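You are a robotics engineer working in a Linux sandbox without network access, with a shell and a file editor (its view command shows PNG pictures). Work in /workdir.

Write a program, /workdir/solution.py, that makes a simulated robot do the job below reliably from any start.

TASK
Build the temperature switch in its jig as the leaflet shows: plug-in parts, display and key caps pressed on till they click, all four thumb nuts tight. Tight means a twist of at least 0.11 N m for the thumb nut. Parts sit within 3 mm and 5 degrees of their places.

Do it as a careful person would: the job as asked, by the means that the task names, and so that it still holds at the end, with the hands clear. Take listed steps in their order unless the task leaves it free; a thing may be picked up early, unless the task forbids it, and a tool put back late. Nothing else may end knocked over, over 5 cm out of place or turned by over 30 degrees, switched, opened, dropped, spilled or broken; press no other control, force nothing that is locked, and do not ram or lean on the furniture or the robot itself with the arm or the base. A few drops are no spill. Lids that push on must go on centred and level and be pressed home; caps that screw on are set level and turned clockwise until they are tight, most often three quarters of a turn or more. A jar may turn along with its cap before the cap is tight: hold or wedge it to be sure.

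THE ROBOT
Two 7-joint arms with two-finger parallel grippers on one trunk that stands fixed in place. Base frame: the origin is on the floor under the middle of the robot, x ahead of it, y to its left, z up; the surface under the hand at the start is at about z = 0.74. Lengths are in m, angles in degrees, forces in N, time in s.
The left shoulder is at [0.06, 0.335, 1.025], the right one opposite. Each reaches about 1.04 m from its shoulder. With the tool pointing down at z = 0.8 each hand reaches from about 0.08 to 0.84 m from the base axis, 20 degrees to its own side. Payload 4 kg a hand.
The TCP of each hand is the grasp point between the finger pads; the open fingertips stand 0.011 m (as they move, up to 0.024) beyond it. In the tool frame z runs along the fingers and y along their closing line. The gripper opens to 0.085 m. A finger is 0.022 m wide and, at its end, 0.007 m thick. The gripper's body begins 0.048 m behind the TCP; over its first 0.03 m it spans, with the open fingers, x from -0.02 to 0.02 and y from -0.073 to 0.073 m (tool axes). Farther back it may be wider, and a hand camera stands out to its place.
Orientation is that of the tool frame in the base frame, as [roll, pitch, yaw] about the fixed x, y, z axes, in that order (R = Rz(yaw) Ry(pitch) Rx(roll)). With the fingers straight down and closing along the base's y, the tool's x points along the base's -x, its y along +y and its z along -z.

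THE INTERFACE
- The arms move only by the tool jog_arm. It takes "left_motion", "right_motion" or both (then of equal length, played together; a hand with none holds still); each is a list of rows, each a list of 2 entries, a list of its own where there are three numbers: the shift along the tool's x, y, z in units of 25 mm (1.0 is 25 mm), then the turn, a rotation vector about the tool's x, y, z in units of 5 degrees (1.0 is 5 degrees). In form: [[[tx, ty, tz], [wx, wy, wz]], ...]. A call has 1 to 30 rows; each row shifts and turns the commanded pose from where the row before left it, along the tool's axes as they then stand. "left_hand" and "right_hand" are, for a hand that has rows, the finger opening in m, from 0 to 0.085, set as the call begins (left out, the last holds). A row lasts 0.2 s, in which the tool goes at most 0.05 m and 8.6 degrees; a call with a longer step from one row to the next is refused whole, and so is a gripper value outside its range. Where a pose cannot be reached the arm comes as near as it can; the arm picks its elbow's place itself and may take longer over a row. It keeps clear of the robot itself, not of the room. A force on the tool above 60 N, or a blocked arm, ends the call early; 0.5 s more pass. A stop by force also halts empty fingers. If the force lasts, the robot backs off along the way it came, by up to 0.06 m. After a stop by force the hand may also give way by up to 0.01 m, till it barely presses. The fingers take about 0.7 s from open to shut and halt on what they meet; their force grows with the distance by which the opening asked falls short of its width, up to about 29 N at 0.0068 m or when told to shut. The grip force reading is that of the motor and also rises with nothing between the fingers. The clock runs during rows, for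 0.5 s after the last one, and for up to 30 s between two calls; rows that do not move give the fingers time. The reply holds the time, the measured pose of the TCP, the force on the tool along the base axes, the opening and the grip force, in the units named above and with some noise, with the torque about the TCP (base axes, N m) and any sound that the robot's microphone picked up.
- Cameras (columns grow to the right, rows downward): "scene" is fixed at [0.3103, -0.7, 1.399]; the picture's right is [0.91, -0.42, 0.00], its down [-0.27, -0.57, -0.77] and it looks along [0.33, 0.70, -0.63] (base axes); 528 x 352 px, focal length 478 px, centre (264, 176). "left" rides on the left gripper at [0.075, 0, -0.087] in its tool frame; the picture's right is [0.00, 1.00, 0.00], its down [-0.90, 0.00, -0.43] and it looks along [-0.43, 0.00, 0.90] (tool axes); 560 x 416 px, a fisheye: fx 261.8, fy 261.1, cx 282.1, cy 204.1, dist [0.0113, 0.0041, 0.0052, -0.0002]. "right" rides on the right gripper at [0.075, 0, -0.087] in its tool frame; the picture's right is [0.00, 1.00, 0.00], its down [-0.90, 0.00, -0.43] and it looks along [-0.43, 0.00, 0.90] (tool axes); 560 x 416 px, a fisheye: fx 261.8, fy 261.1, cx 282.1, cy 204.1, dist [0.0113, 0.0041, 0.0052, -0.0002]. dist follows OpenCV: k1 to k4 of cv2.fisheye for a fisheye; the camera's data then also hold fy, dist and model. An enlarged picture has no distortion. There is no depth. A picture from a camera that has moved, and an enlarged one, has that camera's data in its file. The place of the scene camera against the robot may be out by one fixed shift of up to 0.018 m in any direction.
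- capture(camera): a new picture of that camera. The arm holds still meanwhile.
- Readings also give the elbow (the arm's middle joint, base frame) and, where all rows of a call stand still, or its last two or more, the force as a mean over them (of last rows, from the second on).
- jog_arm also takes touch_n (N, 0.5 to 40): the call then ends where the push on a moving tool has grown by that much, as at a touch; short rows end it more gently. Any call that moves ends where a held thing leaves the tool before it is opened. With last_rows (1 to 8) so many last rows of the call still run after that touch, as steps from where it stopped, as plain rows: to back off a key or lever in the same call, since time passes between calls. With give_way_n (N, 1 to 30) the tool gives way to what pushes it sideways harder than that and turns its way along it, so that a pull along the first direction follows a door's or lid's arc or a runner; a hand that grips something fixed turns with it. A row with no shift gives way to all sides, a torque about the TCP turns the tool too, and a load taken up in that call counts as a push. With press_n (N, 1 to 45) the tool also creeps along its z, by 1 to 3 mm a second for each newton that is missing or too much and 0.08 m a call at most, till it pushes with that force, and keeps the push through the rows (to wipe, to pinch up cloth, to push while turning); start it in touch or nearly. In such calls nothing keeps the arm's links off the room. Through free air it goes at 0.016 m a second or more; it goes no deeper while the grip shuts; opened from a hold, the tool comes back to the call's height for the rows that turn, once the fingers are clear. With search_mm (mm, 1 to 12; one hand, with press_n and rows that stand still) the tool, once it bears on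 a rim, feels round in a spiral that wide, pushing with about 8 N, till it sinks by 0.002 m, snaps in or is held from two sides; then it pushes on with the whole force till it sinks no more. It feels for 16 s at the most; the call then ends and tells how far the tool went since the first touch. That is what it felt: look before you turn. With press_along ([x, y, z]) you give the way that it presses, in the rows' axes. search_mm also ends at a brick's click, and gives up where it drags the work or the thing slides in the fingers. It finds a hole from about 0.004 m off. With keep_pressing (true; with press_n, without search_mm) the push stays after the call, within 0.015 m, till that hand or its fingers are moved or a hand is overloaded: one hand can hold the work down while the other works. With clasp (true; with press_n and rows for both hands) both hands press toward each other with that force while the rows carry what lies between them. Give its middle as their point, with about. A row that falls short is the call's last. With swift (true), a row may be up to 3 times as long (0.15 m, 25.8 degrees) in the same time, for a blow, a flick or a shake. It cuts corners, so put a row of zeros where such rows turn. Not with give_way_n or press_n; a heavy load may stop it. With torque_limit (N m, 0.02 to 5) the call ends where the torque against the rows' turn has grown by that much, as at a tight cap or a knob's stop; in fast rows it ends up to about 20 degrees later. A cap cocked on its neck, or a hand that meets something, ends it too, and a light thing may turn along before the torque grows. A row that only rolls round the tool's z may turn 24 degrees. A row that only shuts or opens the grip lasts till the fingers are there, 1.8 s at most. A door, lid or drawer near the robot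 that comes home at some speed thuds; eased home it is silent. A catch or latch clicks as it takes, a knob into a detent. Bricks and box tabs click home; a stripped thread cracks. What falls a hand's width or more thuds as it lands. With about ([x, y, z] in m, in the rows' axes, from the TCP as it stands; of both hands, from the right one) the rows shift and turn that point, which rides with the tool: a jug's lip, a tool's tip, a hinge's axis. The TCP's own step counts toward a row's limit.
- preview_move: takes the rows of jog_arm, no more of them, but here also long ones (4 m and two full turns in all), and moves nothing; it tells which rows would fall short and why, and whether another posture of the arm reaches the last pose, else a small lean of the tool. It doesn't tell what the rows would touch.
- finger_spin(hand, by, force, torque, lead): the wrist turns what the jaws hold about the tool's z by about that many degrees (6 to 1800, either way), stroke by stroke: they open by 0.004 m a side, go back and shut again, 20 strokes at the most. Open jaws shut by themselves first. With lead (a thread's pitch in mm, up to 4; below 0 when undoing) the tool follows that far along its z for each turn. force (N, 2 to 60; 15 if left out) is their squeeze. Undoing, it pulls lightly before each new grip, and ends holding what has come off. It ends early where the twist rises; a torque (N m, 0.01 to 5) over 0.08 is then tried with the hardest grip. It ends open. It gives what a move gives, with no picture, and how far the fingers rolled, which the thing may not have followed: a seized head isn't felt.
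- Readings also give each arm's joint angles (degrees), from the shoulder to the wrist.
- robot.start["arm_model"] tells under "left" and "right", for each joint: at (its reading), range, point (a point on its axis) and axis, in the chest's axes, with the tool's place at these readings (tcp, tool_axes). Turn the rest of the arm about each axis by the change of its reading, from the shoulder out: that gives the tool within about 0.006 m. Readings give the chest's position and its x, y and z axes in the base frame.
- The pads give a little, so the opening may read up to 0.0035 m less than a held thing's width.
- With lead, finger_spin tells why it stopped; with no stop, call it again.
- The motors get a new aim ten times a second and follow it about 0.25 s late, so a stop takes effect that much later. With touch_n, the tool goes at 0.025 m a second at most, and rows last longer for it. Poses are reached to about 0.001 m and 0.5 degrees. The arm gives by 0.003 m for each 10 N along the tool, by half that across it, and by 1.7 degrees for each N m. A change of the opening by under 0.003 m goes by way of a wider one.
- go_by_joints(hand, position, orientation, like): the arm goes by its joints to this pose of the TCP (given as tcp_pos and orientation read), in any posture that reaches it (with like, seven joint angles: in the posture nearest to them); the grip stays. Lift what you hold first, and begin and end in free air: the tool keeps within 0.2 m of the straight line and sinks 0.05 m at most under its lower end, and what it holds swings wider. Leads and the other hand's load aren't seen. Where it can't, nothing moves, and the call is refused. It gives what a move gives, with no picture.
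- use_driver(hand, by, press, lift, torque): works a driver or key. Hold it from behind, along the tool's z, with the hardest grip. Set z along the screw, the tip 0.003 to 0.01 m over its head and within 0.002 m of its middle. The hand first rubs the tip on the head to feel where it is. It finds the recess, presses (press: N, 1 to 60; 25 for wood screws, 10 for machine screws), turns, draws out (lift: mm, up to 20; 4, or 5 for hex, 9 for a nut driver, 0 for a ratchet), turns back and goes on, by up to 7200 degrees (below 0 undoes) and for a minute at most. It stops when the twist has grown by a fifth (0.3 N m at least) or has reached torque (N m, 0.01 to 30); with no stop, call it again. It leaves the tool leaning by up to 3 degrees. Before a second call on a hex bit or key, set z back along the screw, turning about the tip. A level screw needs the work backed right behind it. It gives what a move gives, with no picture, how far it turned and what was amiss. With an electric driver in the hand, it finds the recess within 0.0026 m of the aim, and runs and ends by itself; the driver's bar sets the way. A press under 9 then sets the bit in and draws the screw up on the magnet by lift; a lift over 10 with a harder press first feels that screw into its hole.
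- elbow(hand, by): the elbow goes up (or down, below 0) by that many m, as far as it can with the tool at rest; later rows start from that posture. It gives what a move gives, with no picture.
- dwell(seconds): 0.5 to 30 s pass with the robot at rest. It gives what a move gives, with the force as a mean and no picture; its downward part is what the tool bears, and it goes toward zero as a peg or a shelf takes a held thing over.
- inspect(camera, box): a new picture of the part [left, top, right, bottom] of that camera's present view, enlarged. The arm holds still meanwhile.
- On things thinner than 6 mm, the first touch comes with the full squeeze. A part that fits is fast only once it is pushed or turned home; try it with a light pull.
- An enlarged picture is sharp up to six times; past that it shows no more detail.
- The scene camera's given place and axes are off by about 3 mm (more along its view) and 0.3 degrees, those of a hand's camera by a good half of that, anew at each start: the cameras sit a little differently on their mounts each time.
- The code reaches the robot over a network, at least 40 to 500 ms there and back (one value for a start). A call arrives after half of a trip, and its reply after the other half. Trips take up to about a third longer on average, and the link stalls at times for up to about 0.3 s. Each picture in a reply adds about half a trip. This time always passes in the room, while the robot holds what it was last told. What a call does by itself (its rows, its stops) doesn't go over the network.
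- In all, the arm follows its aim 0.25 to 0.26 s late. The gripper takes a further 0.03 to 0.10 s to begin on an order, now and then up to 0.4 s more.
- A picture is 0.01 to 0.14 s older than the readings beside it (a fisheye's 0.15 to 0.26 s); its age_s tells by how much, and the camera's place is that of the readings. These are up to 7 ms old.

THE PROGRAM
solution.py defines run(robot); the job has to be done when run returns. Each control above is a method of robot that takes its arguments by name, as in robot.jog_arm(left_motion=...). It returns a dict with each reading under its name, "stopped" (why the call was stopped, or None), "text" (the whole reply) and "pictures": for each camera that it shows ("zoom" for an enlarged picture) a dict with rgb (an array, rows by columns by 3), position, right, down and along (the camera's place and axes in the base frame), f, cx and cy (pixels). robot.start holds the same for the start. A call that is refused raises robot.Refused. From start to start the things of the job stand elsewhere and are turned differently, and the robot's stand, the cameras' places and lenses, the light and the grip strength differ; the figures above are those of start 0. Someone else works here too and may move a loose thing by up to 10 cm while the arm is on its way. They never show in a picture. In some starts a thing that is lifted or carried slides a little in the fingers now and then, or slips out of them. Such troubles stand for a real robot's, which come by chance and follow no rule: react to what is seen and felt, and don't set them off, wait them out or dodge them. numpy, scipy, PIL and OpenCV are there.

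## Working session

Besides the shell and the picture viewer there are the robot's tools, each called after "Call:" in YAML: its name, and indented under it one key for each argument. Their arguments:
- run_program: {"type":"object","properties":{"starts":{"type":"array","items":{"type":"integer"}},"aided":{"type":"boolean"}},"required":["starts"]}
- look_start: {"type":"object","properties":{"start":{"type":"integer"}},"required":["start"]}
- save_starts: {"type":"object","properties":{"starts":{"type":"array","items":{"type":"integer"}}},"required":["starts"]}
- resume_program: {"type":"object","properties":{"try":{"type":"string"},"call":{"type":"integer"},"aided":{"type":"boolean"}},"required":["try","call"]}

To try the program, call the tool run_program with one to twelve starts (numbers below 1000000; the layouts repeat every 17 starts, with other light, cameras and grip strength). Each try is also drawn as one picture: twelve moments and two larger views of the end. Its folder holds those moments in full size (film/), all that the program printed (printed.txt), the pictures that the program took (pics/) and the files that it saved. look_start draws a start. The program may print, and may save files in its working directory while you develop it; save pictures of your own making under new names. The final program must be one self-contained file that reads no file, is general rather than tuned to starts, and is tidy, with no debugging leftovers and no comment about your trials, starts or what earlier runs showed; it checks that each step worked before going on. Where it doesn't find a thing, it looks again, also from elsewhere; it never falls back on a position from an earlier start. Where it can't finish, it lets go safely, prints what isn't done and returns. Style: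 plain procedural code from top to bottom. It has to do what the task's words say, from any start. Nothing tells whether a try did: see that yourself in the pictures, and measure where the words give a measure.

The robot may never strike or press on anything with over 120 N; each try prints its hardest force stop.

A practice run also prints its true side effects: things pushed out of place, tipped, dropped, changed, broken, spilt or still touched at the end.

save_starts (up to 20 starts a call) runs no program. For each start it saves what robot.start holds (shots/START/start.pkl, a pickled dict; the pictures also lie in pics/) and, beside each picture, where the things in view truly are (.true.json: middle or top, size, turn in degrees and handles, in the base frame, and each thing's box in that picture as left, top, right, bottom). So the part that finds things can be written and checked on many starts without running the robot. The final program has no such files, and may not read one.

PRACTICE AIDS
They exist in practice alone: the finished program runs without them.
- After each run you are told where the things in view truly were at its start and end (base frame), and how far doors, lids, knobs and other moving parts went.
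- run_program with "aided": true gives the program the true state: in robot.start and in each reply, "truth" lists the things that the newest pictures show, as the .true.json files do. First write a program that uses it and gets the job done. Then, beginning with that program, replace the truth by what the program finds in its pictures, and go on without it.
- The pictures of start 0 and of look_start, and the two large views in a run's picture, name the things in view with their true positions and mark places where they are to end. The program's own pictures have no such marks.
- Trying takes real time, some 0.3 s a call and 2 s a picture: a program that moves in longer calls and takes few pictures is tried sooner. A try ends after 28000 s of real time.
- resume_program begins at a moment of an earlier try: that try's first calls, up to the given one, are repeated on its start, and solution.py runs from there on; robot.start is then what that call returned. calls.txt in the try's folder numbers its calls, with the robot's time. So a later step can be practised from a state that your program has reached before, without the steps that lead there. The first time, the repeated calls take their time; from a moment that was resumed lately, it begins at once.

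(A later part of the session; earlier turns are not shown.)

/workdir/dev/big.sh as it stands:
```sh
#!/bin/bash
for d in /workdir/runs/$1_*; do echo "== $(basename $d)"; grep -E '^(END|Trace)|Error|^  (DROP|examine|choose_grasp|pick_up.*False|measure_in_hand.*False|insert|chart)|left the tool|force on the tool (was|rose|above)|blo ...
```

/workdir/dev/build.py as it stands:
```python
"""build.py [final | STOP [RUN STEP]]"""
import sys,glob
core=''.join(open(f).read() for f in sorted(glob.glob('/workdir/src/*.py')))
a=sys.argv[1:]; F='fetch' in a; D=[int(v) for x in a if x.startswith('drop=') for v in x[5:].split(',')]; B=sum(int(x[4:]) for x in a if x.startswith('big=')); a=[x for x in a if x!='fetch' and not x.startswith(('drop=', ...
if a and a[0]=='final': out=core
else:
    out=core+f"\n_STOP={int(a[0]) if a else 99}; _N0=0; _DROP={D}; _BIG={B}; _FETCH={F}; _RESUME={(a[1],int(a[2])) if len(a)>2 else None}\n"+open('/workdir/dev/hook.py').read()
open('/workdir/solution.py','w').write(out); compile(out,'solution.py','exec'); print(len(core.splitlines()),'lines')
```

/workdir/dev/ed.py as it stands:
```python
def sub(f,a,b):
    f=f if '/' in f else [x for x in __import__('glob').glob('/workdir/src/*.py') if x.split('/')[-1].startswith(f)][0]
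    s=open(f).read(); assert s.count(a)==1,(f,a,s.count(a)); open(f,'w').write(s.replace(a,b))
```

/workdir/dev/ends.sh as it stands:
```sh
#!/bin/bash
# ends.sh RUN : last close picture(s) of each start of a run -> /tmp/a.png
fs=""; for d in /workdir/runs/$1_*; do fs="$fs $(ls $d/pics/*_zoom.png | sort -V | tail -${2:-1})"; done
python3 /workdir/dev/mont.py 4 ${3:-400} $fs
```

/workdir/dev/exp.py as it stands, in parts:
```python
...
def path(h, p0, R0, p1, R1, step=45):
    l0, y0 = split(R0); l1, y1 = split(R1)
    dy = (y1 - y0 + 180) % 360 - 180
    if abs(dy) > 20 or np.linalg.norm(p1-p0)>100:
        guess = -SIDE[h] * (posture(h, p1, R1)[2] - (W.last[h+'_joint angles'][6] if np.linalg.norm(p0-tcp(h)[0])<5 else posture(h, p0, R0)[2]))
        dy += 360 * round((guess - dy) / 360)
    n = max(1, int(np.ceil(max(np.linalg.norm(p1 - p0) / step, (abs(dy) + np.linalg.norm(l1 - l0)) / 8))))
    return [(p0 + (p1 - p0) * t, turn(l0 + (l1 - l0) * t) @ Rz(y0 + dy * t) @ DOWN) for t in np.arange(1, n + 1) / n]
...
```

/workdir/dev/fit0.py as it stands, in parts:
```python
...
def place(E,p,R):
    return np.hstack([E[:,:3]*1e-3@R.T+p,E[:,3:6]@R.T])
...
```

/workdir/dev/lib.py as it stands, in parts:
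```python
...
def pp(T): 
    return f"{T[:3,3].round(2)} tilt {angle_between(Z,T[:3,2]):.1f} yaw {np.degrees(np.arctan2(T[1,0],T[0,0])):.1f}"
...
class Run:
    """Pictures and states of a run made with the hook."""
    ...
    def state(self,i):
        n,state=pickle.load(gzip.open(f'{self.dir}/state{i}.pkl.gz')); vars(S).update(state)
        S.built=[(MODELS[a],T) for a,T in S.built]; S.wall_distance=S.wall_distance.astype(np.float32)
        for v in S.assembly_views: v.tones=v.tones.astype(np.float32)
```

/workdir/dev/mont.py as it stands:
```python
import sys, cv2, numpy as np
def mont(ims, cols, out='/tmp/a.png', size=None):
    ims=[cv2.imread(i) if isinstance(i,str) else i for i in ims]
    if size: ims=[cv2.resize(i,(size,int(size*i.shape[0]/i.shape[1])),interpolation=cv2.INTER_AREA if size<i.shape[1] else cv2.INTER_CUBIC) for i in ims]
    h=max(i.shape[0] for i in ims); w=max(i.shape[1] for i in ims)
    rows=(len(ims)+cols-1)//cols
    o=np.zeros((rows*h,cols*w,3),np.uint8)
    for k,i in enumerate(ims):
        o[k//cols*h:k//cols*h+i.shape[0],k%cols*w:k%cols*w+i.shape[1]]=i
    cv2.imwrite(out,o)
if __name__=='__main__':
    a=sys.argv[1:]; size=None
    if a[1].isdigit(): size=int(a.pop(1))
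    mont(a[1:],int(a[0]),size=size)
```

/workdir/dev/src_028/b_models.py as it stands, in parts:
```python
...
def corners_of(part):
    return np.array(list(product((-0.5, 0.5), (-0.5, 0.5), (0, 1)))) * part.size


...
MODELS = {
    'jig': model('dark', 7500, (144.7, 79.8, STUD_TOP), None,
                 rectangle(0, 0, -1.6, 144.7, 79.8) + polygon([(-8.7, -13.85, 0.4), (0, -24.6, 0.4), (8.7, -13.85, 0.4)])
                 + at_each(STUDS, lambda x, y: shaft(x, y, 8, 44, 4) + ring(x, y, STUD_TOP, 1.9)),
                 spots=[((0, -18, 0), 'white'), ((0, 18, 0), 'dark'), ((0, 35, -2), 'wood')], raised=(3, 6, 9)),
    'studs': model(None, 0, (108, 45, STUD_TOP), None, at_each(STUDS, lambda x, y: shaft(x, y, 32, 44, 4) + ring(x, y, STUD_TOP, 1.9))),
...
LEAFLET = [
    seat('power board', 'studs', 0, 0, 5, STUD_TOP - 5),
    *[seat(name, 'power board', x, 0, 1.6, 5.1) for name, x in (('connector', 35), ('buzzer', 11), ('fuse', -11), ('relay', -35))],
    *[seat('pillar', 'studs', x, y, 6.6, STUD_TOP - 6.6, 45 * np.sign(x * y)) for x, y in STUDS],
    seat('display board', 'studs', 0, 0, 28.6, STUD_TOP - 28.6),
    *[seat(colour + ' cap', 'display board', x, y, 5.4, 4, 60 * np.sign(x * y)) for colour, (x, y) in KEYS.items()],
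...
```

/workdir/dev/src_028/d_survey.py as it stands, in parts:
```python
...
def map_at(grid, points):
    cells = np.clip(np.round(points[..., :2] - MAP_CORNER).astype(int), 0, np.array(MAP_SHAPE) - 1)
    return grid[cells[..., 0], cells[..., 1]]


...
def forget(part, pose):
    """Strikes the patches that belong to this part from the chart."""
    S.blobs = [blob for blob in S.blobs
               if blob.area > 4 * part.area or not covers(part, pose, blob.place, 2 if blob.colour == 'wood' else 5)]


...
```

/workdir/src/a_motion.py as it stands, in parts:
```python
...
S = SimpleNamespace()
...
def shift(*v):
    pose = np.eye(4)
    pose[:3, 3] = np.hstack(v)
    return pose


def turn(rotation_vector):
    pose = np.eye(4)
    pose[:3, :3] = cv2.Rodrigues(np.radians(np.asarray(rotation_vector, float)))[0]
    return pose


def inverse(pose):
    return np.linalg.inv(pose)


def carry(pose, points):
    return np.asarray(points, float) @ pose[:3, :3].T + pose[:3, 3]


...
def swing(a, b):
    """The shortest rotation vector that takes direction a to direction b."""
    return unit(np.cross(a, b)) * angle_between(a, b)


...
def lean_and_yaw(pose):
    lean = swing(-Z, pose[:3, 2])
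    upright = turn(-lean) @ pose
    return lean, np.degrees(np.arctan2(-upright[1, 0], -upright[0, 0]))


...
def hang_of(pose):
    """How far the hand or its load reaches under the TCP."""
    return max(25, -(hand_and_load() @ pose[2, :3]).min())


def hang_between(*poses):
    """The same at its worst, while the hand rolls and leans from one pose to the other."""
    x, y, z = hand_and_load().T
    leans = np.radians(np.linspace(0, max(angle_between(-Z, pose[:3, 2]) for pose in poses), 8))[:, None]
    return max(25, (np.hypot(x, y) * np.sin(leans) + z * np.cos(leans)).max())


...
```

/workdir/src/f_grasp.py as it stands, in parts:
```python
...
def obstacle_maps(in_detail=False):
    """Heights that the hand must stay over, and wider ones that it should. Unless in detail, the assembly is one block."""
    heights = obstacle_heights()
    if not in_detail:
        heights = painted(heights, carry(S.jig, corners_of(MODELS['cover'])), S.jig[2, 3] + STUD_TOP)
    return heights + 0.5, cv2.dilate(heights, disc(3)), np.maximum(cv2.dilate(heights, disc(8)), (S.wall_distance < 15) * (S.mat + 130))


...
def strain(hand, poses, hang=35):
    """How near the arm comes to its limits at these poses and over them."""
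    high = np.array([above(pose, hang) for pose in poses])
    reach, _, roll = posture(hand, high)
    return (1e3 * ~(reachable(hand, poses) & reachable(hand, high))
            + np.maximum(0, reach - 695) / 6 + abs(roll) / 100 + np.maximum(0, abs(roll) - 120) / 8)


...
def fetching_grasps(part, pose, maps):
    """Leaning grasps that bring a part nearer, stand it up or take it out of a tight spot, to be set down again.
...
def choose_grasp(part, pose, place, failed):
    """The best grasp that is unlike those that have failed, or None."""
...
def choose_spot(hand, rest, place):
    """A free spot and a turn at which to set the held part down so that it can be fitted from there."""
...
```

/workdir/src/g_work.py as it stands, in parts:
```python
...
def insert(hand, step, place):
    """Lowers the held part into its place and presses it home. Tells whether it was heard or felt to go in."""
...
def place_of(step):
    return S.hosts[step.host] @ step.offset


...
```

```bash
cd /workdir; python3 - <<'E'
import sys; sys.path.insert(0,'dev')
from ed import sub
sub('f_','''    free = map_at(room,''','''    foot = min(corners_of(part), key=lambda corner: corner @ rest[2, :3])
    grid = np.vstack([grid, carry(shift(foot) @ turn(swing(Z, rest[2, :3])) @ shift(-foot), grid)])
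    free = map_at(room,''')
sub('f_','32 + part.large * lift[2] - free','32 - free')
sub('f_','''    """A free spot and a turn at which to set the held part down so that it can be fitted from there."""''','''    """A free spot and a turn at which to set the held part down, with room to fall upright, so that it can be fitted from there."""''')
E
cat > dev/t23.py <<'E'
exec(open('/workdir/dev/lib.py').read())
def P(p,tilt,yaw,ax=X): return shift(p)@turn(Z*yaw)@turn(ax*tilt)
def tp(T):
    l,y=lean_and_yaw(T); return f"{T[:3,3].round(1)} lean {l[:2].round(1)} yaw {y:.1f}"
for name,step,pn,pose in [('024_start4',15,'cover',P(p,180,y)) for p,y in (([430,-39.17,781],93.6),([698,-60,792],80),([602,327,792],0),([557,-348,792],124),([500,100,792],30))]+[('027_start44',9,'display board',P([531.9,-97.2,759.66],179.3,89.1)),('027_start44',9,'display board',P([694.39,-323.35,759.83],179.6,119.5))]:
    R=Run(name); R.state(step); S.blobs=[b for b in S.blobs if b.area<3000]; part=MODELS[pn]; st=LEAFLET[step]; t=time.time()
    g=choose_grasp(part,pose,place_of(st),[])
    if g is None: G=fetching_grasps(part,pose,obstacle_maps()); print(len(G), min([x.cost for x in G],default=0))
    print(name,pn,pp(pose),'->',None if g is None else f"{g.hand} {g.cost:.0f} w{g.width:.1f} gap{g.gap:.0f} {tp(g.pose@inverse(g.reach))} rest {None if g.rest is None else g.rest[2,:3]}",f'{time.time()-t:.1f}s')
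    if g is not None and g.rest is not None:
        S.held=SimpleNamespace(part=part,pose=g.held,width=g.width); forget(part,pose); T,rise=choose_spot(g.hand,g.rest,place_of(st)); print('      spot',tp(T),round(rise,1),strain(g.hand,T[None]),'hang',round(hang_of(T)),round(hang_between(T,g.pose@inverse(g.reach))),'held',pp(g.held)); S.held=None
E
python3 dev/t23.py 2>&1 | cut -c1-200
```

```text
276 1112.443704003854
024_start4 cover [430.   -39.17 781.  ] tilt 180.0 yaw 93.6 -> None 0.4s
024_start4 cover [698. -60. 792.] tilt 180.0 yaw 80.0 -> right 100 w59.0 gap68 [ 686.5 -125.   774.7] lean [49.2 -8.7] yaw -100.0 rest [-0.84  0.    0.55] 0.2s
      spot [ 540.  -259.   867.3] lean [73.3 -0. ] yaw 90.0 0 [0.43] hang 117 134 held [55.72  0.   39.47] tilt 50.0 yaw 0.0
276 1105.9066134161194
024_start4 cover [602. 327. 792.] tilt 180.0 yaw 0.0 -> None 0.3s
024_start4 cover [ 557. -348.  792.] tilt 180.0 yaw 124.0 -> left 136 w59.0 gap68 [ 524.5 -299.8  774. ] lean [-26.5 -17.9] yaw 124.0 rest [0.84 0.   0.55] 0.2s
      spot [ 540.  -305.9  861.1] lean [-91.3   0. ] yaw -90.0 0 [0.21] hang 110 126 held [58.88 -0.   15.58] tilt 32.0 yaw -180.0
024_start4 cover [500. 100. 792.] tilt 180.0 yaw 30.0 -> left 128 w59.0 gap68 [505.6 103.2 797.8] lean [-25.   43.3] yaw -150.0 rest [0.84 0.   0.55] 0.2s
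      spot [ 546.6 -275.4  804.8] lean [-70.8  19. ] yaw 75.0 0 [1.39] hang 54 88 held [0.28 0.   8.62] tilt 50.0 yaw 0.0
027_start44 display board [531.9  -97.2  759.66] tilt 179.3 yaw 89.1 -> right 94 w50.9 gap60 [ 530.7 -160.6  777.1] lean [45.  -1.3] yaw 89.4 rest [-0.96  0.    0.27] 0.2s
      spot [ 560.  -374.8  862.8] lean [60.8 -0. ] yaw -90.0 0 [2.02] hang 112 125 held [-32.57  -0.    57.17] tilt 45.0 yaw -180.0
027_start44 display board [ 694.39 -323.35  759.83] tilt 179.6 yaw 119.5 -> right 93 w50.9 gap60 [ 665.7 -272.8  776.5] lean [-43.4 -24.9] yaw 119.3 rest [0.96 0.   0.27] 0.2s
      spot [ 696.9 -316.9  857.9] lean [-39.5 -39.5] yaw -45.0 0 [0.43] hang 107 120 held [24.61 -0.   55.26] tilt 50.0 yaw -180.0
```

```bash
cd /workdir; python3 - <<'E'
import sys; sys.path.insert(0,'dev')
from ed import sub
sub('f_','''        return [(turn(Y * way * (balanced + beyond)) @ inverse(frame), 17 - beyond / 4) for way, beyond in product((1, -1), (15, 30))]
''','''        flips = [(turn(Y * way * (balanced + beyond)) @ inverse(frame), 17 - beyond / 4) for way, beyond in product((1, -1), (15, 30))]
        return flips + [(inverse(frame), 130)]
''')
sub('f_','''    if not part.round and rest[2, 2] > 0.9:
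        costs += 4 * (1 - poses[:, :3, 0] @ place[:3, 0])
''','''    if not part.round and abs(rest[2, 2]) > 0.9:
        costs += 4 * (1 - poses[:, :3, 0] @ place[:3, 0]) + (rest[2, 2] < 0) * np.maximum(0, 560 - poses[:, 0, 3]) / 4
''')
E
python3 dev/t23.py 2>&1 | cut -c1-200 | sed -n '1,2p;5,6p'; grep -E ' 18(5[5-9]|6[0-9])\.' runs/031_start4/calls.txt; python3 dev/build.py 16 024_start4 15
```

```text
024_start4 cover [430.   -39.17 781.  ] tilt 180.0 yaw 93.6 -> right 194 w59.0 gap68 [430.  -39.2 782.3] lean [ 0. -0.] yaw -86.4 rest [-0. -0. -1.] 0.4s
      spot [ 700.  -340.   793.1] lean [ 0. -0.] yaw 180.0 0 [0.15] hang 42 42 held [0.   0.   1.29] tilt 0.0 yaw 0.0
024_start4 cover [602. 327. 792.] tilt 180.0 yaw 0.0 -> left 197 w59.0 gap68 [602.  327.  793.3] lean [-0. -0.] yaw -180.0 rest [-0. -0. -1.] 0.3s
      spot [580.  280.  793.1] lean [ 0. -0.] yaw 30.0 0 [1.17] hang 42 42 held [0.   0.   1.29] tilt 0.0 yaw 0.0
782 1855.8 s jog_arm
783 1859.8 s jog_arm
784 1860.2 s inspect
785 1863.0 s jog_arm
786 1863.3 s inspect
787 1869.7 s jog_arm
1451 lines
```

```bash
cd /workdir; python3 - <<'E'
import sys; sys.path.insert(0,'dev')
from ed import sub
sub('f_','''        costs += 4 * (1 - poses[:, :3, 0] @ place[:3, 0]) + (rest[2, 2] < 0) * np.maximum(0, 560 - poses[:, 0, 3]) / 4
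''','''        crooked = 1 - poses[:, :3, 0] @ place[:3, 0]
        costs += 4 * crooked if rest[2, 2] > 0 else 200 * crooked + np.maximum(0, 560 - poses[:, 0, 3]) / 4
''')
E
python3 dev/t23.py 2>&1 | cut -c1-200 | sed -n '1,2p;5,6p'; python3 dev/build.py 16 024_start4 15
```

```text
024_start4 cover [430.   -39.17 781.  ] tilt 180.0 yaw 93.6 -> right 194 w59.0 gap68 [430.  -39.2 782.3] lean [ 0. -0.] yaw -86.4 rest [-0. -0. -1.] 0.4s
      spot [ 560.  -240.   793.1] lean [ 0. -0.] yaw 90.0 0 [2.34] hang 42 42 held [0.   0.   1.29] tilt 0.0 yaw 0.0
024_start4 cover [602. 327. 792.] tilt 180.0 yaw 0.0 -> left 197 w59.0 gap68 [602.  327.  793.3] lean [-0. -0.] yaw -180.0 rest [-0. -0. -1.] 0.3s
      spot [580.  280.  793.1] lean [ 0. -0.] yaw 90.0 0 [0.57] hang 42 42 held [0.   0.   1.29] tilt 0.0 yaw 0.0
1452 lines
```

Call:
resume_program:
  try: "031_start4"
  call: 782
  aided: true

```text
start 4: the program ran to its end; ended at 2011 s after 64 calls; force stops 0; side effects: none; picture: runs/032_start4/film.png
truly, at the start (base frame, m): power board middle [0.58, 0.13, 0.763], turned -90.0 degrees; board pillar middle [0.812, -0.336, 0.751], turned 160.0 degrees; board pillar middle [0.753, -0.039, 0.762], turned 96.0 degrees; board pillar middle [0.69, -0.172, 0.762], turned -120.0 degrees; board pillar middle [0.565, -0.184, 0.762], turned 171.0 degrees; display board middle [0.664, 0.13, 0.765], turned -90.0 degrees; case cover middle [0.755, 0.13, 0.771], turned -90.0 degrees; plug-in relay middle [0.847, 0.265, 0.748], turned -123.0 degrees; blade fuse middle [0.762, 0.268, 0.76], turned 77.0 degrees; buzzer middle [0.668, 0.255, 0.758], turned -13.0 degrees; output connector middle [0.667, 0.213, 0.759], turned -76.0 degrees; display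 module middle [0.52, -0.038, 0.757], turned -144.0 degrees; key cap middle [0.588, -0.269, 0.757], turned -168.0 degrees; key cap middle [0.669, -0.066, 0.757], turned -61.0 degrees; key cap middle [0.532, -0.093, 0.757], turned -60.0 degrees; key cap middle [0.705, -0.245, 0.757], turned 93.0 degrees
truly, at the end (base frame, m): power board middle [0.591, -0.029, 0.765], turned -90.0 degrees; board pillar middle [0.571, 0.022, 0.775], turned -152.0 degrees; display board middle [0.59, -0.029, 0.79], turned -90.0 degrees; case cover middle [0.591, -0.029, 0.777], turned -90.0 degrees; display module middle [0.59, -0.029, 0.793], turned -90.0 degrees; key cap middle [0.602, 0.005, 0.797], turned 174.0 degrees; key cap middle [0.579, 0.005, 0.797], turned -91.0 degrees; key cap middle [0.602, -0.063, 0.797], turned -144.0 degrees; key cap middle [0.579, -0.063, 0.797], turned 78.0 degrees; thumb nut middle [0.659, -0.263, 0.756], turned 68.0 degrees; thumb nut middle [0.519, -0.143, 0.756], turned -29.0 degrees; thumb nut middle [0.647, -0.179, 0.756], turned -116.0 degrees; thumb nut middle [0.782, -0.183, 0.756], turned -61.0 degrees; yellow duster middle [0.366, 0.471, 0.76], its own corners [[0.453, 0.52, 0.749], [0.287, 0.565, 0.746], [0.274, 0.404, 0.745], [0.456, 0.41, 0.745]], 32% lying open; cloth basket middle [0.365, 0.545, 0.765], turned -90.0 degrees; orange t-shirt middle [0.663, -0.557, 0.788], its own corners (two of the hem, then the upper outer ends) [[0.655, -0.463, 0.747], [0.682, -0.567, 0.746], [0.533, -0.476, 0.756], [0.722, -0.487, 0.745]], the middle of its top edge [0.63, -0.667, 0.749], 12% lying open
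failed nut
```

```bash
cd /workdir; W=135 dev/big.sh 032; grep -c heard runs/032_start4/log.txt; grep heard runs/032_start4/log.txt | cut -c1-200
cp -r src dev/src_032
```

```text
== 032_start4
 chart
 ex [698.12 -62.03 792.09] tilt 179.2 yaw 80.3 T [-0.4, -1.0, -0.6], -100.0, 180)]
 g right cost 100.1 FETCH up [-0.84 0. 0.55] gap 68 w 59.0 [ 687.21 -127.33 774.83] lean [49.3 -9. ] yaw -99.3
 ex [ 539.58 -263.63 750.8 ] tilt 0.0 yaw -89.5 T [-0.6, -0.4, -0.3], -90.0, 0)]
 g right cost 0.9 direct gap 67 w 59.0 [ 539.58 -263.63 793.59] lean [-0. -0.] yaw -89.5
 insert True clicked False err [-0.29 1. 0.42]
END 15 cover True
0
```

```bash
cd /workdir; python3 dev/build.py
```

```text
1452 lines
```

Call:
run_program:
  starts: [53,55,58,59,62,64,56,57]

```text
start 53: the program ran to its end; ended at 2218 s after 713 calls; force stops 0; side effects: none; picture: runs/033_start53/film.png
truly, at the start (base frame, m): power board middle [0.58, 0.23, 0.763], turned -90.0 degrees; board pillar middle [0.667, 0.137, 0.762], turned -146.0 degrees; board pillar middle [0.522, 0.108, 0.762], turned 21.0 degrees; board pillar middle [0.523, -0.095, 0.762], turned 63.0 degrees; board pillar middle [0.769, 0.124, 0.762], turned 54.0 degrees; display board middle [0.664, 0.23, 0.765], turned -90.0 degrees; case cover middle [0.842, 0.381, 0.76], turned -87.0 degrees; plug-in relay middle [0.505, 0.143, 0.759], turned -35.0 degrees; blade fuse middle [0.66, 0.382, 0.76], turned -74.0 degrees; buzzer middle [0.693, 0.014, 0.758], turned 124.0 degrees; output connector middle [0.755, 0.168, 0.759], turned 100.0 degrees; display module middle [0.703, -0.187, 0.757], turned -138.0 degrees; key cap middle [0.69, 0.064, 0.757], turned 140.0 degrees; key cap middle [0.77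, 0.045, 0.757], turned 149.0 degrees; key cap middle [0.497, 0.005, 0.757], turned 12.0 degrees; key cap middle [0.716, -0.278, 0.757], turned 87.0 degrees
truly, at the end (base frame, m): power board middle [0.591, 0.07, 0.765], turned -89.0 degrees; board pillar middle [0.569, 0.122, 0.775], turned -147.0 degrees; board pillar middle [0.611, 0.018, 0.775], turned 24.0 degrees; board pillar middle [0.571, 0.018, 0.775], turned 58.0 degrees; display board middle [0.591, 0.07, 0.79], turned -90.0 degrees; case cover middle [0.591, 0.069, 0.777], turned -90.0 degrees; plug-in relay middle [0.59, 0.105, 0.772], turned -89.0 degrees; blade fuse middle [0.591, 0.081, 0.773], turned -89.0 degrees; buzzer middle [0.591, 0.059, 0.771], turned 61.0 degrees; output connector middle [0.591, 0.035, 0.772], turned -89.0 degrees; display module middle [0.591, 0.07, 0.793], turned -90.0 degrees; key cap middle [0.602, 0.104, 0.797], turned -150.0 degrees; key cap middle [0.579, 0.104, 0.797], turned 117.0 degrees; key cap middle [0.603, 0.036, 0.797], turned -73.0 degrees; key cap middle [0.58, 0.036, 0.797], turned 87.0 degrees; thumb nut middle [0.61, 0.122, 0.803], turned -70.0 degrees
The temperature switch is built.

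start 55: the program ran to its end; ended at 2348 s after 787 calls; force stops 0; side effects: none; picture: runs/033_start55/film.png
truly, at the start (base frame, m): power board middle [0.58, 0.13, 0.763], turned -90.0 degrees; board pillar middle [0.812, -0.336, 0.751], turned 160.0 degrees; board pillar middle [0.753, -0.039, 0.762], turned 96.0 degrees; board pillar middle [0.69, -0.172, 0.762], turned -120.0 degrees; board pillar middle [0.565, -0.184, 0.762], turned 171.0 degrees; display board middle [0.664, 0.13, 0.765], turned -90.0 degrees; case cover middle [0.755, 0.13, 0.771], turned -90.0 degrees; plug-in relay middle [0.847, 0.265, 0.748], turned -123.0 degrees; blade fuse middle [0.762, 0.268, 0.76], turned 77.0 degrees; buzzer middle [0.668, 0.255, 0.758], turned -13.0 degrees; output connector middle [0.667, 0.213, 0.759], turned -76.0 degrees; display module middle [0.52, -0.038, 0.757], turned -144.0 degrees; key cap middle [0.588, -0.269, 0.757], turned -168.0 degrees; key cap middle [0.669, -0.066, 0.757], turned -61.0 degrees; key cap middle [0.532, -0.093, 0.757], turned -60.0 degrees; key cap middle [0.705, -0.245, 0.757], turned 93.0 degrees
truly, at the end (base frame, m): power board middle [0.59, -0.029, 0.765], turned -90.0 degrees; board pillar middle [0.57, -0.081, 0.775], turned -157.0 degrees; board pillar middle [0.569, 0.022, 0.775], turned -156.0 degrees; board pillar middle [0.609, 0.023, 0.775], turned -109.0 degrees; board pillar middle [0.61, -0.081, 0.775], turned 70.0 degrees; display board middle [0.589, -0.029, 0.79], turned -90.0 degrees; case cover middle [0.59, -0.029, 0.777], turned -90.0 degrees; plug-in relay middle [0.59, 0.006, 0.772], turned -89.0 degrees; blade fuse middle [0.59, -0.018, 0.773], turned 91.0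 degrees; buzzer middle [0.59, -0.04, 0.771], turned -3.0 degrees; output connector middle [0.59, -0.064, 0.772], turned -90.0 degrees; display module middle [0.589, -0.029, 0.793], turned -90.0 degrees; key cap middle [0.6, 0.005, 0.797], turned -164.0 degrees; key cap middle [0.577, 0.004, 0.797], turned -119.0 degrees; key cap middle [0.601, -0.063, 0.797], turned 14.0 degrees; key cap middle [0.578, -0.064, 0.797], turned 99.0 degrees
The temperature switch is built.

start 58: the program ran to its end; ended at 2247 s after 708 calls; force stops 0; side effects: none; picture: runs/033_start58/film.png
truly, at the start (base frame, m): power board middle [0.58, 0.13, 0.763], turned -90.0 degrees; board pillar middle [0.811, -0.311, 0.751], turned -112.0 degrees; board pillar middle [0.732, 0.027, 0.762], turned 32.0 degrees; board pillar middle [0.7, -0.099, 0.762], turned -167.0 degrees; board pillar middle [0.707, -0.042, 0.762], turned 83.0 degrees; display board middle [0.664, 0.13, 0.765], turned -90.0 degrees; case cover middle [0.755, 0.13, 0.771], turned -90.0 degrees; plug-in relay middle [0.711, 0.3, 0.759], turned 11.0 degrees; blade fuse middle [0.743, 0.264, 0.76], turned -167.0 degrees; buzzer middle [0.848, 0.214, 0.746], turned -70.0 degrees; output connector middle [0.508, 0.181, 0.759], turned -135.0 degrees; display module middle [0.519, -0.217, 0.757], turned 116.0 degrees; key cap middle [0.625, -0.247, 0.757], turned 104.0 degrees; key cap middle [0.794, -0.1, 0.757], turned -58.0 degrees; key cap middle [0.64, -0.366, 0.757], turned 67.0 degrees; key cap middle [0.51, -0.149, 0.757], turned -41.0 degrees
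truly, at the end (base frame, m): power board middle [0.59, -0.029, 0.765], turned -90.0 degrees; board pillar middle [0.57, -0.081, 0.775], turned -58.0 degrees; board pillar middle [0.61, 0.023, 0.775], turned 35.0 degrees; display board middle [0.59, -0.03, 0.79], turned -90.0 degrees; case cover middle [0.59, -0.029, 0.777], turned -90.0 degrees; plug-in relay middle [0.59, 0.006, 0.772], turned -89.0 degrees; blade fuse middle [0.59, -0.018, 0.773], turned 90.0 degrees; output connector middle [0.591, -0.064, 0.772], turned -89.0 degrees; display module middle [0.59, -0.03, 0.793], turned 90.0 degrees; key cap middle [0.602, 0.005, 0.797], turned 169.0 degrees; key cap middle [0.579, 0.004, 0.797], turned -63.0 degrees; key cap middle [0.602, -0.063, 0.797], turned 20.0 degrees; key cap middle [0.579, -0.064, 0.797], turned -65.0 degrees; thumb nut middle [0.61, 0.023, 0.803], turned -4.0 degrees; thumb nut middle [0.57, -0.082, 0.803], turned -57.0 degrees; thumb nut middle [0.569, 0.022, 0.803], turned -114.0 degrees
The temperature switch is built.

start 59: the program ran to its end; ended at 2276 s after 720 calls; force stops 0; side effects: none; picture: runs/033_start59/film.png
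truly, at the start (base frame, m): power board middle [0.58, 0.13, 0.763], turned -90.0 degrees; board pillar middle [0.721, -0.095, 0.762], turned 131.0 degrees; board pillar middle [0.494, -0.098, 0.762], turned 47.0 degrees; board pillar middle [0.537, -0.059, 0.762], turned -138.0 degrees; board pillar middle [0.53, -0.032, 0.762], turned -145.0 degrees; display board middle [0.664, 0.13, 0.765], turned -90.0 degrees; case cover middle [0.755, 0.13, 0.771], turned -90.0 degrees; plug-in relay middle [0.695, 0.295, 0.759], turned -30.0 degrees; blade fuse middle [0.763, 0.246, 0.76], turned -42.0 degrees; buzzer middle [0.594, 0.314, 0.758], turned -68.0 degrees; output connector middle [0.575, 0.216, 0.759], turned 147.0 degrees; display module middle [0.68, -0.035, 0.757], turned 57.0 degrees; key cap middle [0.516, -0.157, 0.757], turned 64.0 degrees; key cap middle [0.596, -0.127, 0.757], turned -157.0 degrees; key cap middle [0.755, -0.257, 0.757], turned -25.0 degrees; key cap middle [0.499, 0.077, 0.757], turned 28.0 degrees
truly, at the end (base frame, m): power board middle [0.59, -0.029, 0.765], turned -90.0 degrees; board pillar middle [0.609, 0.023, 0.775], turned 114.0 degrees; board pillar middle [0.569, -0.081, 0.775], turned 31.0 degrees; board pillar middle [0.61, -0.081, 0.775], turned -161.0 degrees; board pillar middle [0.569, 0.022, 0.775], turned -42.0 degrees; display board middle [0.589, -0.029, 0.79], turned -90.0 degrees; case cover middle [0.59, -0.029, 0.777], turned -90.0 degrees; plug-in relay middle [0.59, 0.006, 0.772], turned -89.0 degrees; blade fuse middle [0.59, -0.018, 0.773], turned -90.0 degrees; buzzer middle [0.59, -0.04, 0.771], turned -132.0 degrees; output connector middle [0.59, -0.064, 0.772], turned 91.0 degrees; display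 module middle [0.589, -0.029, 0.793], turned 90.0 degrees; key cap middle [0.6, 0.005, 0.797], turned 47.0 degrees; key cap middle [0.577, 0.005, 0.797], turned 92.0 degrees; key cap middle [0.601, -0.063, 0.797], turned -39.0 degrees; key cap middle [0.578, -0.063, 0.797], turned 114.0 degrees
The temperature switch is built.

start 62: the program ran to its end; ended at 2612 s after 804 calls; force stops 0; side effects: none; picture: runs/033_start62/film.png
truly, at the start (base frame, m): power board middle [0.58, 0.23, 0.763], turned -90.0 degrees; board pillar middle [0.769, -0.128, 0.762], turned 91.0 degrees; board pillar middle [0.743, -0.125, 0.762], turned 24.0 degrees; board pillar middle [0.656, -0.07, 0.762], turned -72.0 degrees; board pillar middle [0.693, -0.26, 0.762], turned -176.0 degrees; display board middle [0.664, 0.23, 0.765], turned -90.0 degrees; case cover middle [0.755, 0.23, 0.771], turned -90.0 degrees; plug-in relay middle [0.712, 0.319, 0.759], turned -48.0 degrees; blade fuse middle [0.731, 0.054, 0.76], turned -105.0 degrees; buzzer middle [0.651, 0.107, 0.758], turned -84.0 degrees; output connector middle [0.666, 0.148, 0.759], turned 0.0 degrees; display module middle [0.846, 0.389, 0.746], turned 61.0 degrees; key cap middle [0.602, -0.031, 0.757], turned -166.0 degrees; key cap middle [0.784, -0.202, 0.757], turned -131.0 degrees; key cap middle [0.567, -0.119, 0.757], turned -133.0 degrees; key cap middle [0.772, 0.146, 0.757], turned -121.0 degrees
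truly, at the end (base frame, m): power board middle [0.59, 0.071, 0.765], turned -90.0 degrees; board pillar middle [0.569, 0.122, 0.775], turned -145.0 degrees; board pillar middle [0.611, 0.02, 0.775], turned -161.0 degrees; board pillar middle [0.57, 0.019, 0.775], turned -72.0 degrees; board pillar middle [0.61, 0.123, 0.775], turned -47.0 degrees; display board middle [0.59, 0.071, 0.79], turned -89.0 degrees; case cover middle [0.59, 0.072, 0.777], turned -90.0 degrees; plug-in relay middle [0.59, 0.106, 0.772], turned -90.0 degrees; blade fuse middle [0.59, 0.082, 0.773], turned -90.0 degrees; buzzer middle [0.59, 0.06, 0.771], turned -137.0 degrees; output connector middle [0.59, 0.036, 0.772], turned 90.0 degrees; display module middle [0.59, 0.071, 0.793], turned -90.0 degrees; key cap middle [0.602, 0.106, 0.797], turned 115.0 degrees; key cap middle [0.579, 0.105, 0.797], turned -167.0 degrees; key cap middle [0.602, 0.038, 0.797], turned 153.0 degrees; key cap middle [0.579, 0.037, 0.797], turned -139.0 degrees
The temperature switch is built.

start 64: the program ran to its end; ended at 2288 s after 695 calls; force stops 0; side effects: none; picture: runs/033_start64/film.png
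truly, at the start (base frame, m): power board middle [0.58, 0.18, 0.763], turned -90.0 degrees; board pillar middle [0.651, -0.32, 0.762], turned 114.0 degrees; board pillar middle [0.576, -0.077, 0.762], turned -114.0 degrees; board pillar middle [0.651, -0.011, 0.762], turned 99.0 degrees; board pillar middle [0.715, -0.115, 0.762], turned -171.0 degrees; display board middle [0.664, 0.18, 0.765], turned -90.0 degrees; case cover middle [0.755, 0.18, 0.771], turned -90.0 degrees; plug-in relay middle [0.51, 0.136, 0.759], turned -174.0 degrees; blade fuse middle [0.816, 0.254, 0.749], turned 31.0 degrees; buzzer middle [0.588, 0.38, 0.758], turned -45.0 degrees; output connector middle [0.74, 0.345, 0.759], turned -119.0 degrees; display module middle [0.561, -0.123, 0.757], turned 3.0 degrees; key cap middle [0.738, 0.07, 0.757], turned 90.0 degrees; key cap middle [0.732, -0.186, 0.757], turned 59.0 degrees; key cap middle [0.673, -0.179, 0.757], turned -155.0 degrees; key cap middle [0.688, -0.003, 0.757], turned 133.0 degrees
truly, at the end (base frame, m): power board middle [0.59, 0.021, 0.765], turned -90.0 degrees; board pillar middle [0.57, -0.031, 0.775], turned 132.0 degrees; board pillar middle [0.569, 0.073, 0.775], turned -25.0 degrees; board pillar middle [0.611, -0.031, 0.775], turned 89.0 degrees; board pillar middle [0.61, 0.073, 0.775], turned -164.0 degrees; display board middle [0.59, 0.021, 0.79], turned -89.0 degrees; case cover middle [0.59, 0.021, 0.777], turned -90.0 degrees; plug-in relay middle [0.59, 0.056, 0.772], turned -90.0 degrees; blade fuse middle [0.59, 0.032, 0.773], turned 90.0 degrees; buzzer middle [0.59, 0.01, 0.771], turned -114.0 degrees; output connector middle [0.59, -0.014, 0.772], turned 91.0 degrees; display module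 middle [0.59, 0.021, 0.793], turned 91.0 degrees; key cap middle [0.601, 0.055, 0.797], turned 67.0 degrees; key cap middle [0.578, 0.055, 0.797], turned -20.0 degrees; key cap middle [0.602, -0.013, 0.797], turned 145.0 degrees; key cap middle [0.579, -0.013, 0.797], turned -143.0 degrees
The temperature switch is built.

start 56: the program ran to its end; ended at 2282 s after 741 calls; force stops 0; side effects: none; picture: runs/033_start56/film.png
truly, at the start (base frame, m): power board middle [0.58, 0.08, 0.763], turned -90.0 degrees; board pillar middle [0.712, -0.034, 0.762], turned 151.0 degrees; board pillar middle [0.507, -0.267, 0.762], turned 121.0 degrees; board pillar middle [0.559, -0.162, 0.762], turned 163.0 degrees; board pillar middle [0.795, -0.252, 0.762], turned -121.0 degrees; display board middle [0.664, 0.08, 0.765], turned -90.0 degrees; case cover middle [0.823, 0.261, 0.766], turned -82.0 degrees; plug-in relay middle [0.591, 0.273, 0.759], turned -41.0 degrees; blade fuse middle [0.653, -0.093, 0.76], turned 123.0 degrees; buzzer middle [0.76, 0.077, 0.758], turned -133.0 degrees; output connector middle [0.53, 0.063, 0.759], turned 76.0 degrees; display module middle [0.771, -0.106, 0.757], turned -95.0 degrees; key cap middle [0.551, -0.216, 0.757], turned -167.0 degrees; key cap middle [0.495, -0.139, 0.757], turned 42.0 degrees; key cap middle [0.741, -0.421, 0.757], turned 40.0 degrees; key cap middle [0.589, -0.189, 0.757], turned 6.0 degrees
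truly, at the end (base frame, m): power board middle [0.59, -0.079, 0.765], turned -90.0 degrees; board pillar middle [0.569, -0.028, 0.775], turned -113.0 degrees; board pillar middle [0.61, -0.028, 0.775], turned 127.0 degrees; board pillar middle [0.61, -0.131, 0.775], turned 47.0 degrees; display board middle [0.589, -0.08, 0.79], turned -89.0 degrees; case cover middle [0.59, -0.08, 0.777], turned -90.0 degrees; plug-in relay middle [0.589, -0.044, 0.772], turned -90.0 degrees; buzzer middle [0.59, -0.09, 0.771], turned 172.0 degrees; output connector middle [0.59, -0.114, 0.772], turned 90.0 degrees; display module middle [0.589, -0.08, 0.793], turned -89.0 degrees; key cap middle [0.601, -0.046, 0.797], turned -175.0 degrees; key cap middle [0.578, -0.046, 0.797], turned -42.0 degrees; key cap middle [0.601, -0.114, 0.797], turned 14.0 degrees; key cap middle [0.578, -0.114, 0.797], turned -15.0 degrees; thumb nut middle [0.61, -0.028, 0.803], turned 172.0 degrees; thumb nut middle [0.569, -0.028, 0.803], turned 39.0 degrees
The temperature switch is built.

start 57: the program ran to its end; ended at 2327 s after 803 calls; force stops 0; side effects: none; picture: runs/033_start57/film.png
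truly, at the start (base frame, m): power board middle [0.58, 0.23, 0.763], turned -90.0 degrees; board pillar middle [0.778, 0.097, 0.762], turned -117.0 degrees; board pillar middle [0.543, -0.038, 0.762], turned -138.0 degrees; board pillar middle [0.767, 0.01, 0.762], turned 145.0 degrees; board pillar middle [0.598, -0.223, 0.762], turned -24.0 degrees; display board middle [0.664, 0.23, 0.765], turned -90.0 degrees; case cover middle [0.695, 0.071, 0.771], turned 100.0 degrees; plug-in relay middle [0.81, 0.343, 0.748], turned 12.0 degrees; blade fuse middle [0.494, 0.176, 0.76], turned -157.0 degrees; buzzer middle [0.764, 0.146, 0.758], turned 155.0 degrees; output connector middle [0.793, 0.051, 0.759], turned -138.0 degrees; display module middle [0.811, -0.219, 0.752], turned 129.0 degrees; key cap middle [0.737, -0.164, 0.757], turned -163.0 degrees; key cap middle [0.779, -0.265, 0.757], turned -82.0 degrees; key cap middle [0.705, -0.21, 0.757], turned 44.0 degrees; key cap middle [0.689, -0.245, 0.757], turned 69.0 degrees
truly, at the end (base frame, m): power board middle [0.59, 0.07, 0.765], turned -89.0 degrees; board pillar middle [0.569, 0.122, 0.775], turned 170.0 degrees; board pillar middle [0.57, 0.019, 0.775], turned 152.0 degrees; board pillar middle [0.61, 0.123, 0.775], turned 70.0 degrees; display board middle [0.59, 0.071, 0.79], turned -89.0 degrees; case cover middle [0.59, 0.071, 0.777], turned -90.0 degrees; plug-in relay middle [0.59, 0.105, 0.772], turned -89.0 degrees; blade fuse middle [0.59, 0.081, 0.773], turned 91.0 degrees; buzzer middle [0.59, 0.059, 0.771], turned 46.0 degrees; display module middle [0.59, 0.071, 0.793], turned 90.0 degrees; key cap middle [0.601, 0.105, 0.797], turned -164.0 degrees; key cap middle [0.578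, 0.105, 0.797], turned -162.0 degrees; key cap middle [0.602, 0.037, 0.797], turned -17.0 degrees; key cap middle [0.579, 0.037, 0.797], turned 76.0 degrees; thumb nut middle [0.611, 0.019, 0.803], turned 168.0 degrees; thumb nut middle [0.57, 0.018, 0.803], turned -173.0 degrees
The temperature switch is built.
```

```bash
cd /workdir; cp -r src dev/src_033
for d in runs/033_*; do echo "== $(basename $d): slips $(grep -c 'left the tool' $d/log.txt) pickfail $(grep -c 'pick_up.*\] False' $d/log.txt) insfail $(grep -c 'insert.*\] False' $d/log.txt) inhand $(grep -c 'measure_in_hand.*\] False' $d/log.txt) none $(grep -c 'examine.*NONE' $d/log.txt) charts $(grep -c '^  chart' $d/log.txt) fetch $(grep -c FETCH $d/log.txt) checkfail $(grep -c 'check_assembly.* False' $d/log.txt) tight $(grep '  tighten' $d/log.txt | awk '{printf "%s", substr($NF,1,1)}') sounds $(grep -o "'heard': '[^']*'" $d/log.txt | cut -d"'" -f4 | sort | uniq -c | tr -s ' \n' ' ')"; done; dev/ends.sh 033 1 400
```

```text
== 033_start53: slips 0 pickfail 0 insfail 0 inhand 0 none 0 charts 2 fetch 5 checkfail 0 tight TTTTTTTT sounds  9 snap 
== 033_start55: slips 0 pickfail 0 insfail 0 inhand 0 none 0 charts 2 fetch 7 checkfail 0 tight TTTTTTTT sounds  9 snap 
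== 033_start56: slips 0 pickfail 0 insfail 0 inhand 0 none 0 charts 2 fetch 7 checkfail 0 tight TTTTTTTT sounds  9 snap 
== 033_start57: slips 1 pickfail 0 insfail 1 inhand 0 none 1 charts 3 fetch 8 checkfail 0 tight TTTTTTTT sounds  9 snap 
== 033_start58: slips 0 pickfail 1 insfail 0 inhand 0 none 1 charts 3 fetch 5 checkfail 0 tight TTTTTTTT sounds  9 snap 
== 033_start59: slips 1 pickfail 0 insfail 1 inhand 0 none 0 charts 2 fetch 3 checkfail 0 tight TTTTTTTT sounds  9 snap 
== 033_start62: slips 0 pickfail 0 insfail 1 inhand 1 none 2 charts 3 fetch 9 checkfail 0 tight TTTTTTTT sounds  9 snap 
== 033_start64: slips 0 pickfail 0 insfail 1 inhand 1 none 1 charts 2 fetch 3 checkfail 0 tight TTTTTTTT sounds  9 snap 
```

View /tmp/a.png

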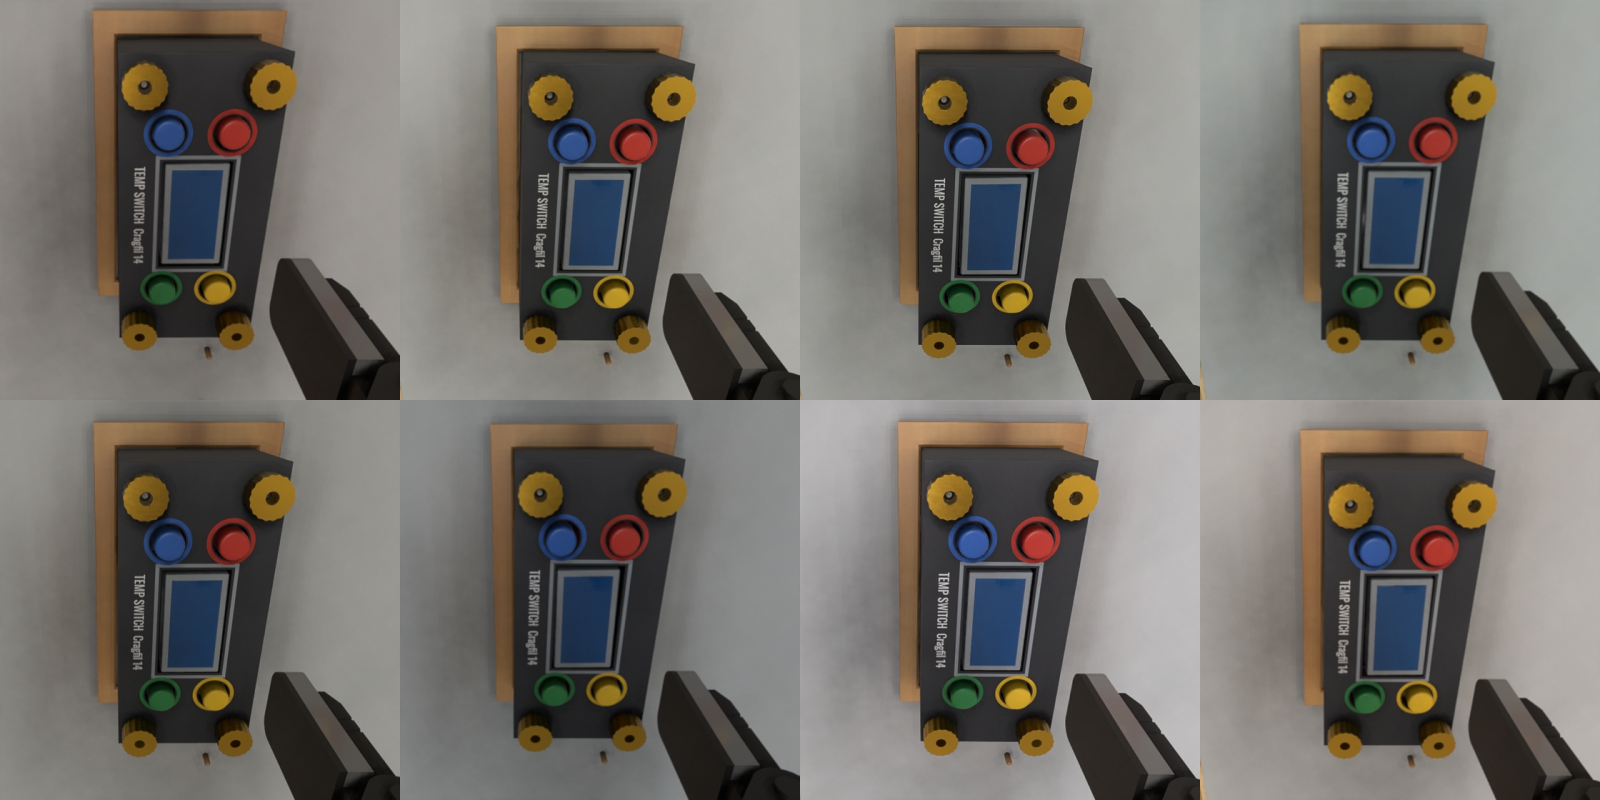

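```bash
cd /workdir; for s in 57 58 59 62 64; do echo "== $s"; grep -E '^STEP|left the tool|pick_up.*\] False|insert.*\] False|measure_in_hand.*\] False|examine.*NONE|^  chart|identify' runs/033_start$s/log.txt | awk '/^STEP/{st=$2" "$3; next} /identify/{id=$0; next} {if ($0 ~ /NONE/) print st": "id; else print st": "$0}' | sed -E 's/ +/ /g; s/ j\[[^]]*\]//' | cut -c1-190 | grep -v '^: *chart'; done
```

```text
== 57
13 red: #499 t1001 r r15 [640.9 22.5 846.9] lean [ 0.5 -0.1] yaw -151.2 F[-1.9, 2.8, 1.0] w0.4 stopped in row 12 (right hand): the held thing left the tool
13 red: insert [0.0s] False clicked False err [ 38.36 -82.86 27.41]
13 red: identify [0.3s] ['red cap'] 2v at [640.66 22.55 770.8 ] -> red cap 0.00 [640.66 22.55 750.8 ] tilt 0.0 yaw 0.0
13 red: chart [2.2s] blu650(811,-220) dar102(699,-8) dar10664(492,-417) dar114(663,188) dar166(664,257) dar2391(603,27) dar350(799,-229) dar496(436,497) dar9796(699,71) red146(723,-140) red4
== 58
2 buzzer: pick_up [0.0s] False share 0.1 
2 buzzer: identify [0.3s] ['buzzer'] 2v at [ 660.04 -195.44 758.2 ] -> buzzer 0.00 [ 660.04 -195.44 750.7 ] tilt 0.0 yaw 0.0
2 buzzer: chart [2.6s] blu144(794,-100) blu408(712,300) blu831(519,-217) dar10420(584,468) dar10779(762,135) dar176(659,69) dar184(665,190) dar1896(448,442) dar240(749,-203) dar246(847,436) 
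== 59
0 power: #55 t123 l r11 [588.1 -2.3 841.1] lean [0. 0.3] yaw 89.9 F[-2.1, -1.8, -0.1] w0.2 stopped in row 10 (left hand): the held thing left the tool
0 power: insert [0.0s] False clicked False err [-2.11 27.95 60.98]
== 62
3 fuse: measure_in_hand [0.2s] False [ 2.2 0. 33.02] tilt 168.7 yaw 0.0 agree 0.76
3 fuse: insert [0.2s] False clicked False err [ 0.08 -2.37 17.59]
8 pillar: identify [3.3s] ['pillar'] 4v at [739.12 245.57 770.9 ] -> pillar 0.39 [737.19 228.98 750.89] tilt 90.5 yaw -179.7
8 pillar: identify [3.3s] ['pillar'] 4v at [738.63 229.55 770.9 ] -> pillar 0.38 [737.12 249.7 750.59] tilt 88.9 yaw -179.6
8 pillar: chart [2.2s] blu158(783,-202) blu778(841,387) dar10696(758,226) dar119(590,29) dar1246(617,71) dar194(591,58) dar200(662,170) dar232(569,122) dar2489(601,26) dar363(438,498) gre189
== 64
3 fuse: measure_in_hand [0.2s] False [ 1.88 0. 33.12] tilt 169.2 yaw 0.0 agree 0.76
3 fuse: insert [0.2s] False clicked False err [-0.01 -2.48 16.58]
8 pillar: identify [0.4s] ['pillar'] 2v at [ 574.09 -165.46 770.8 ] -> pillar 0.00 [ 574.09 -165.46 750.8 ] tilt 0.0 yaw 0.0
```

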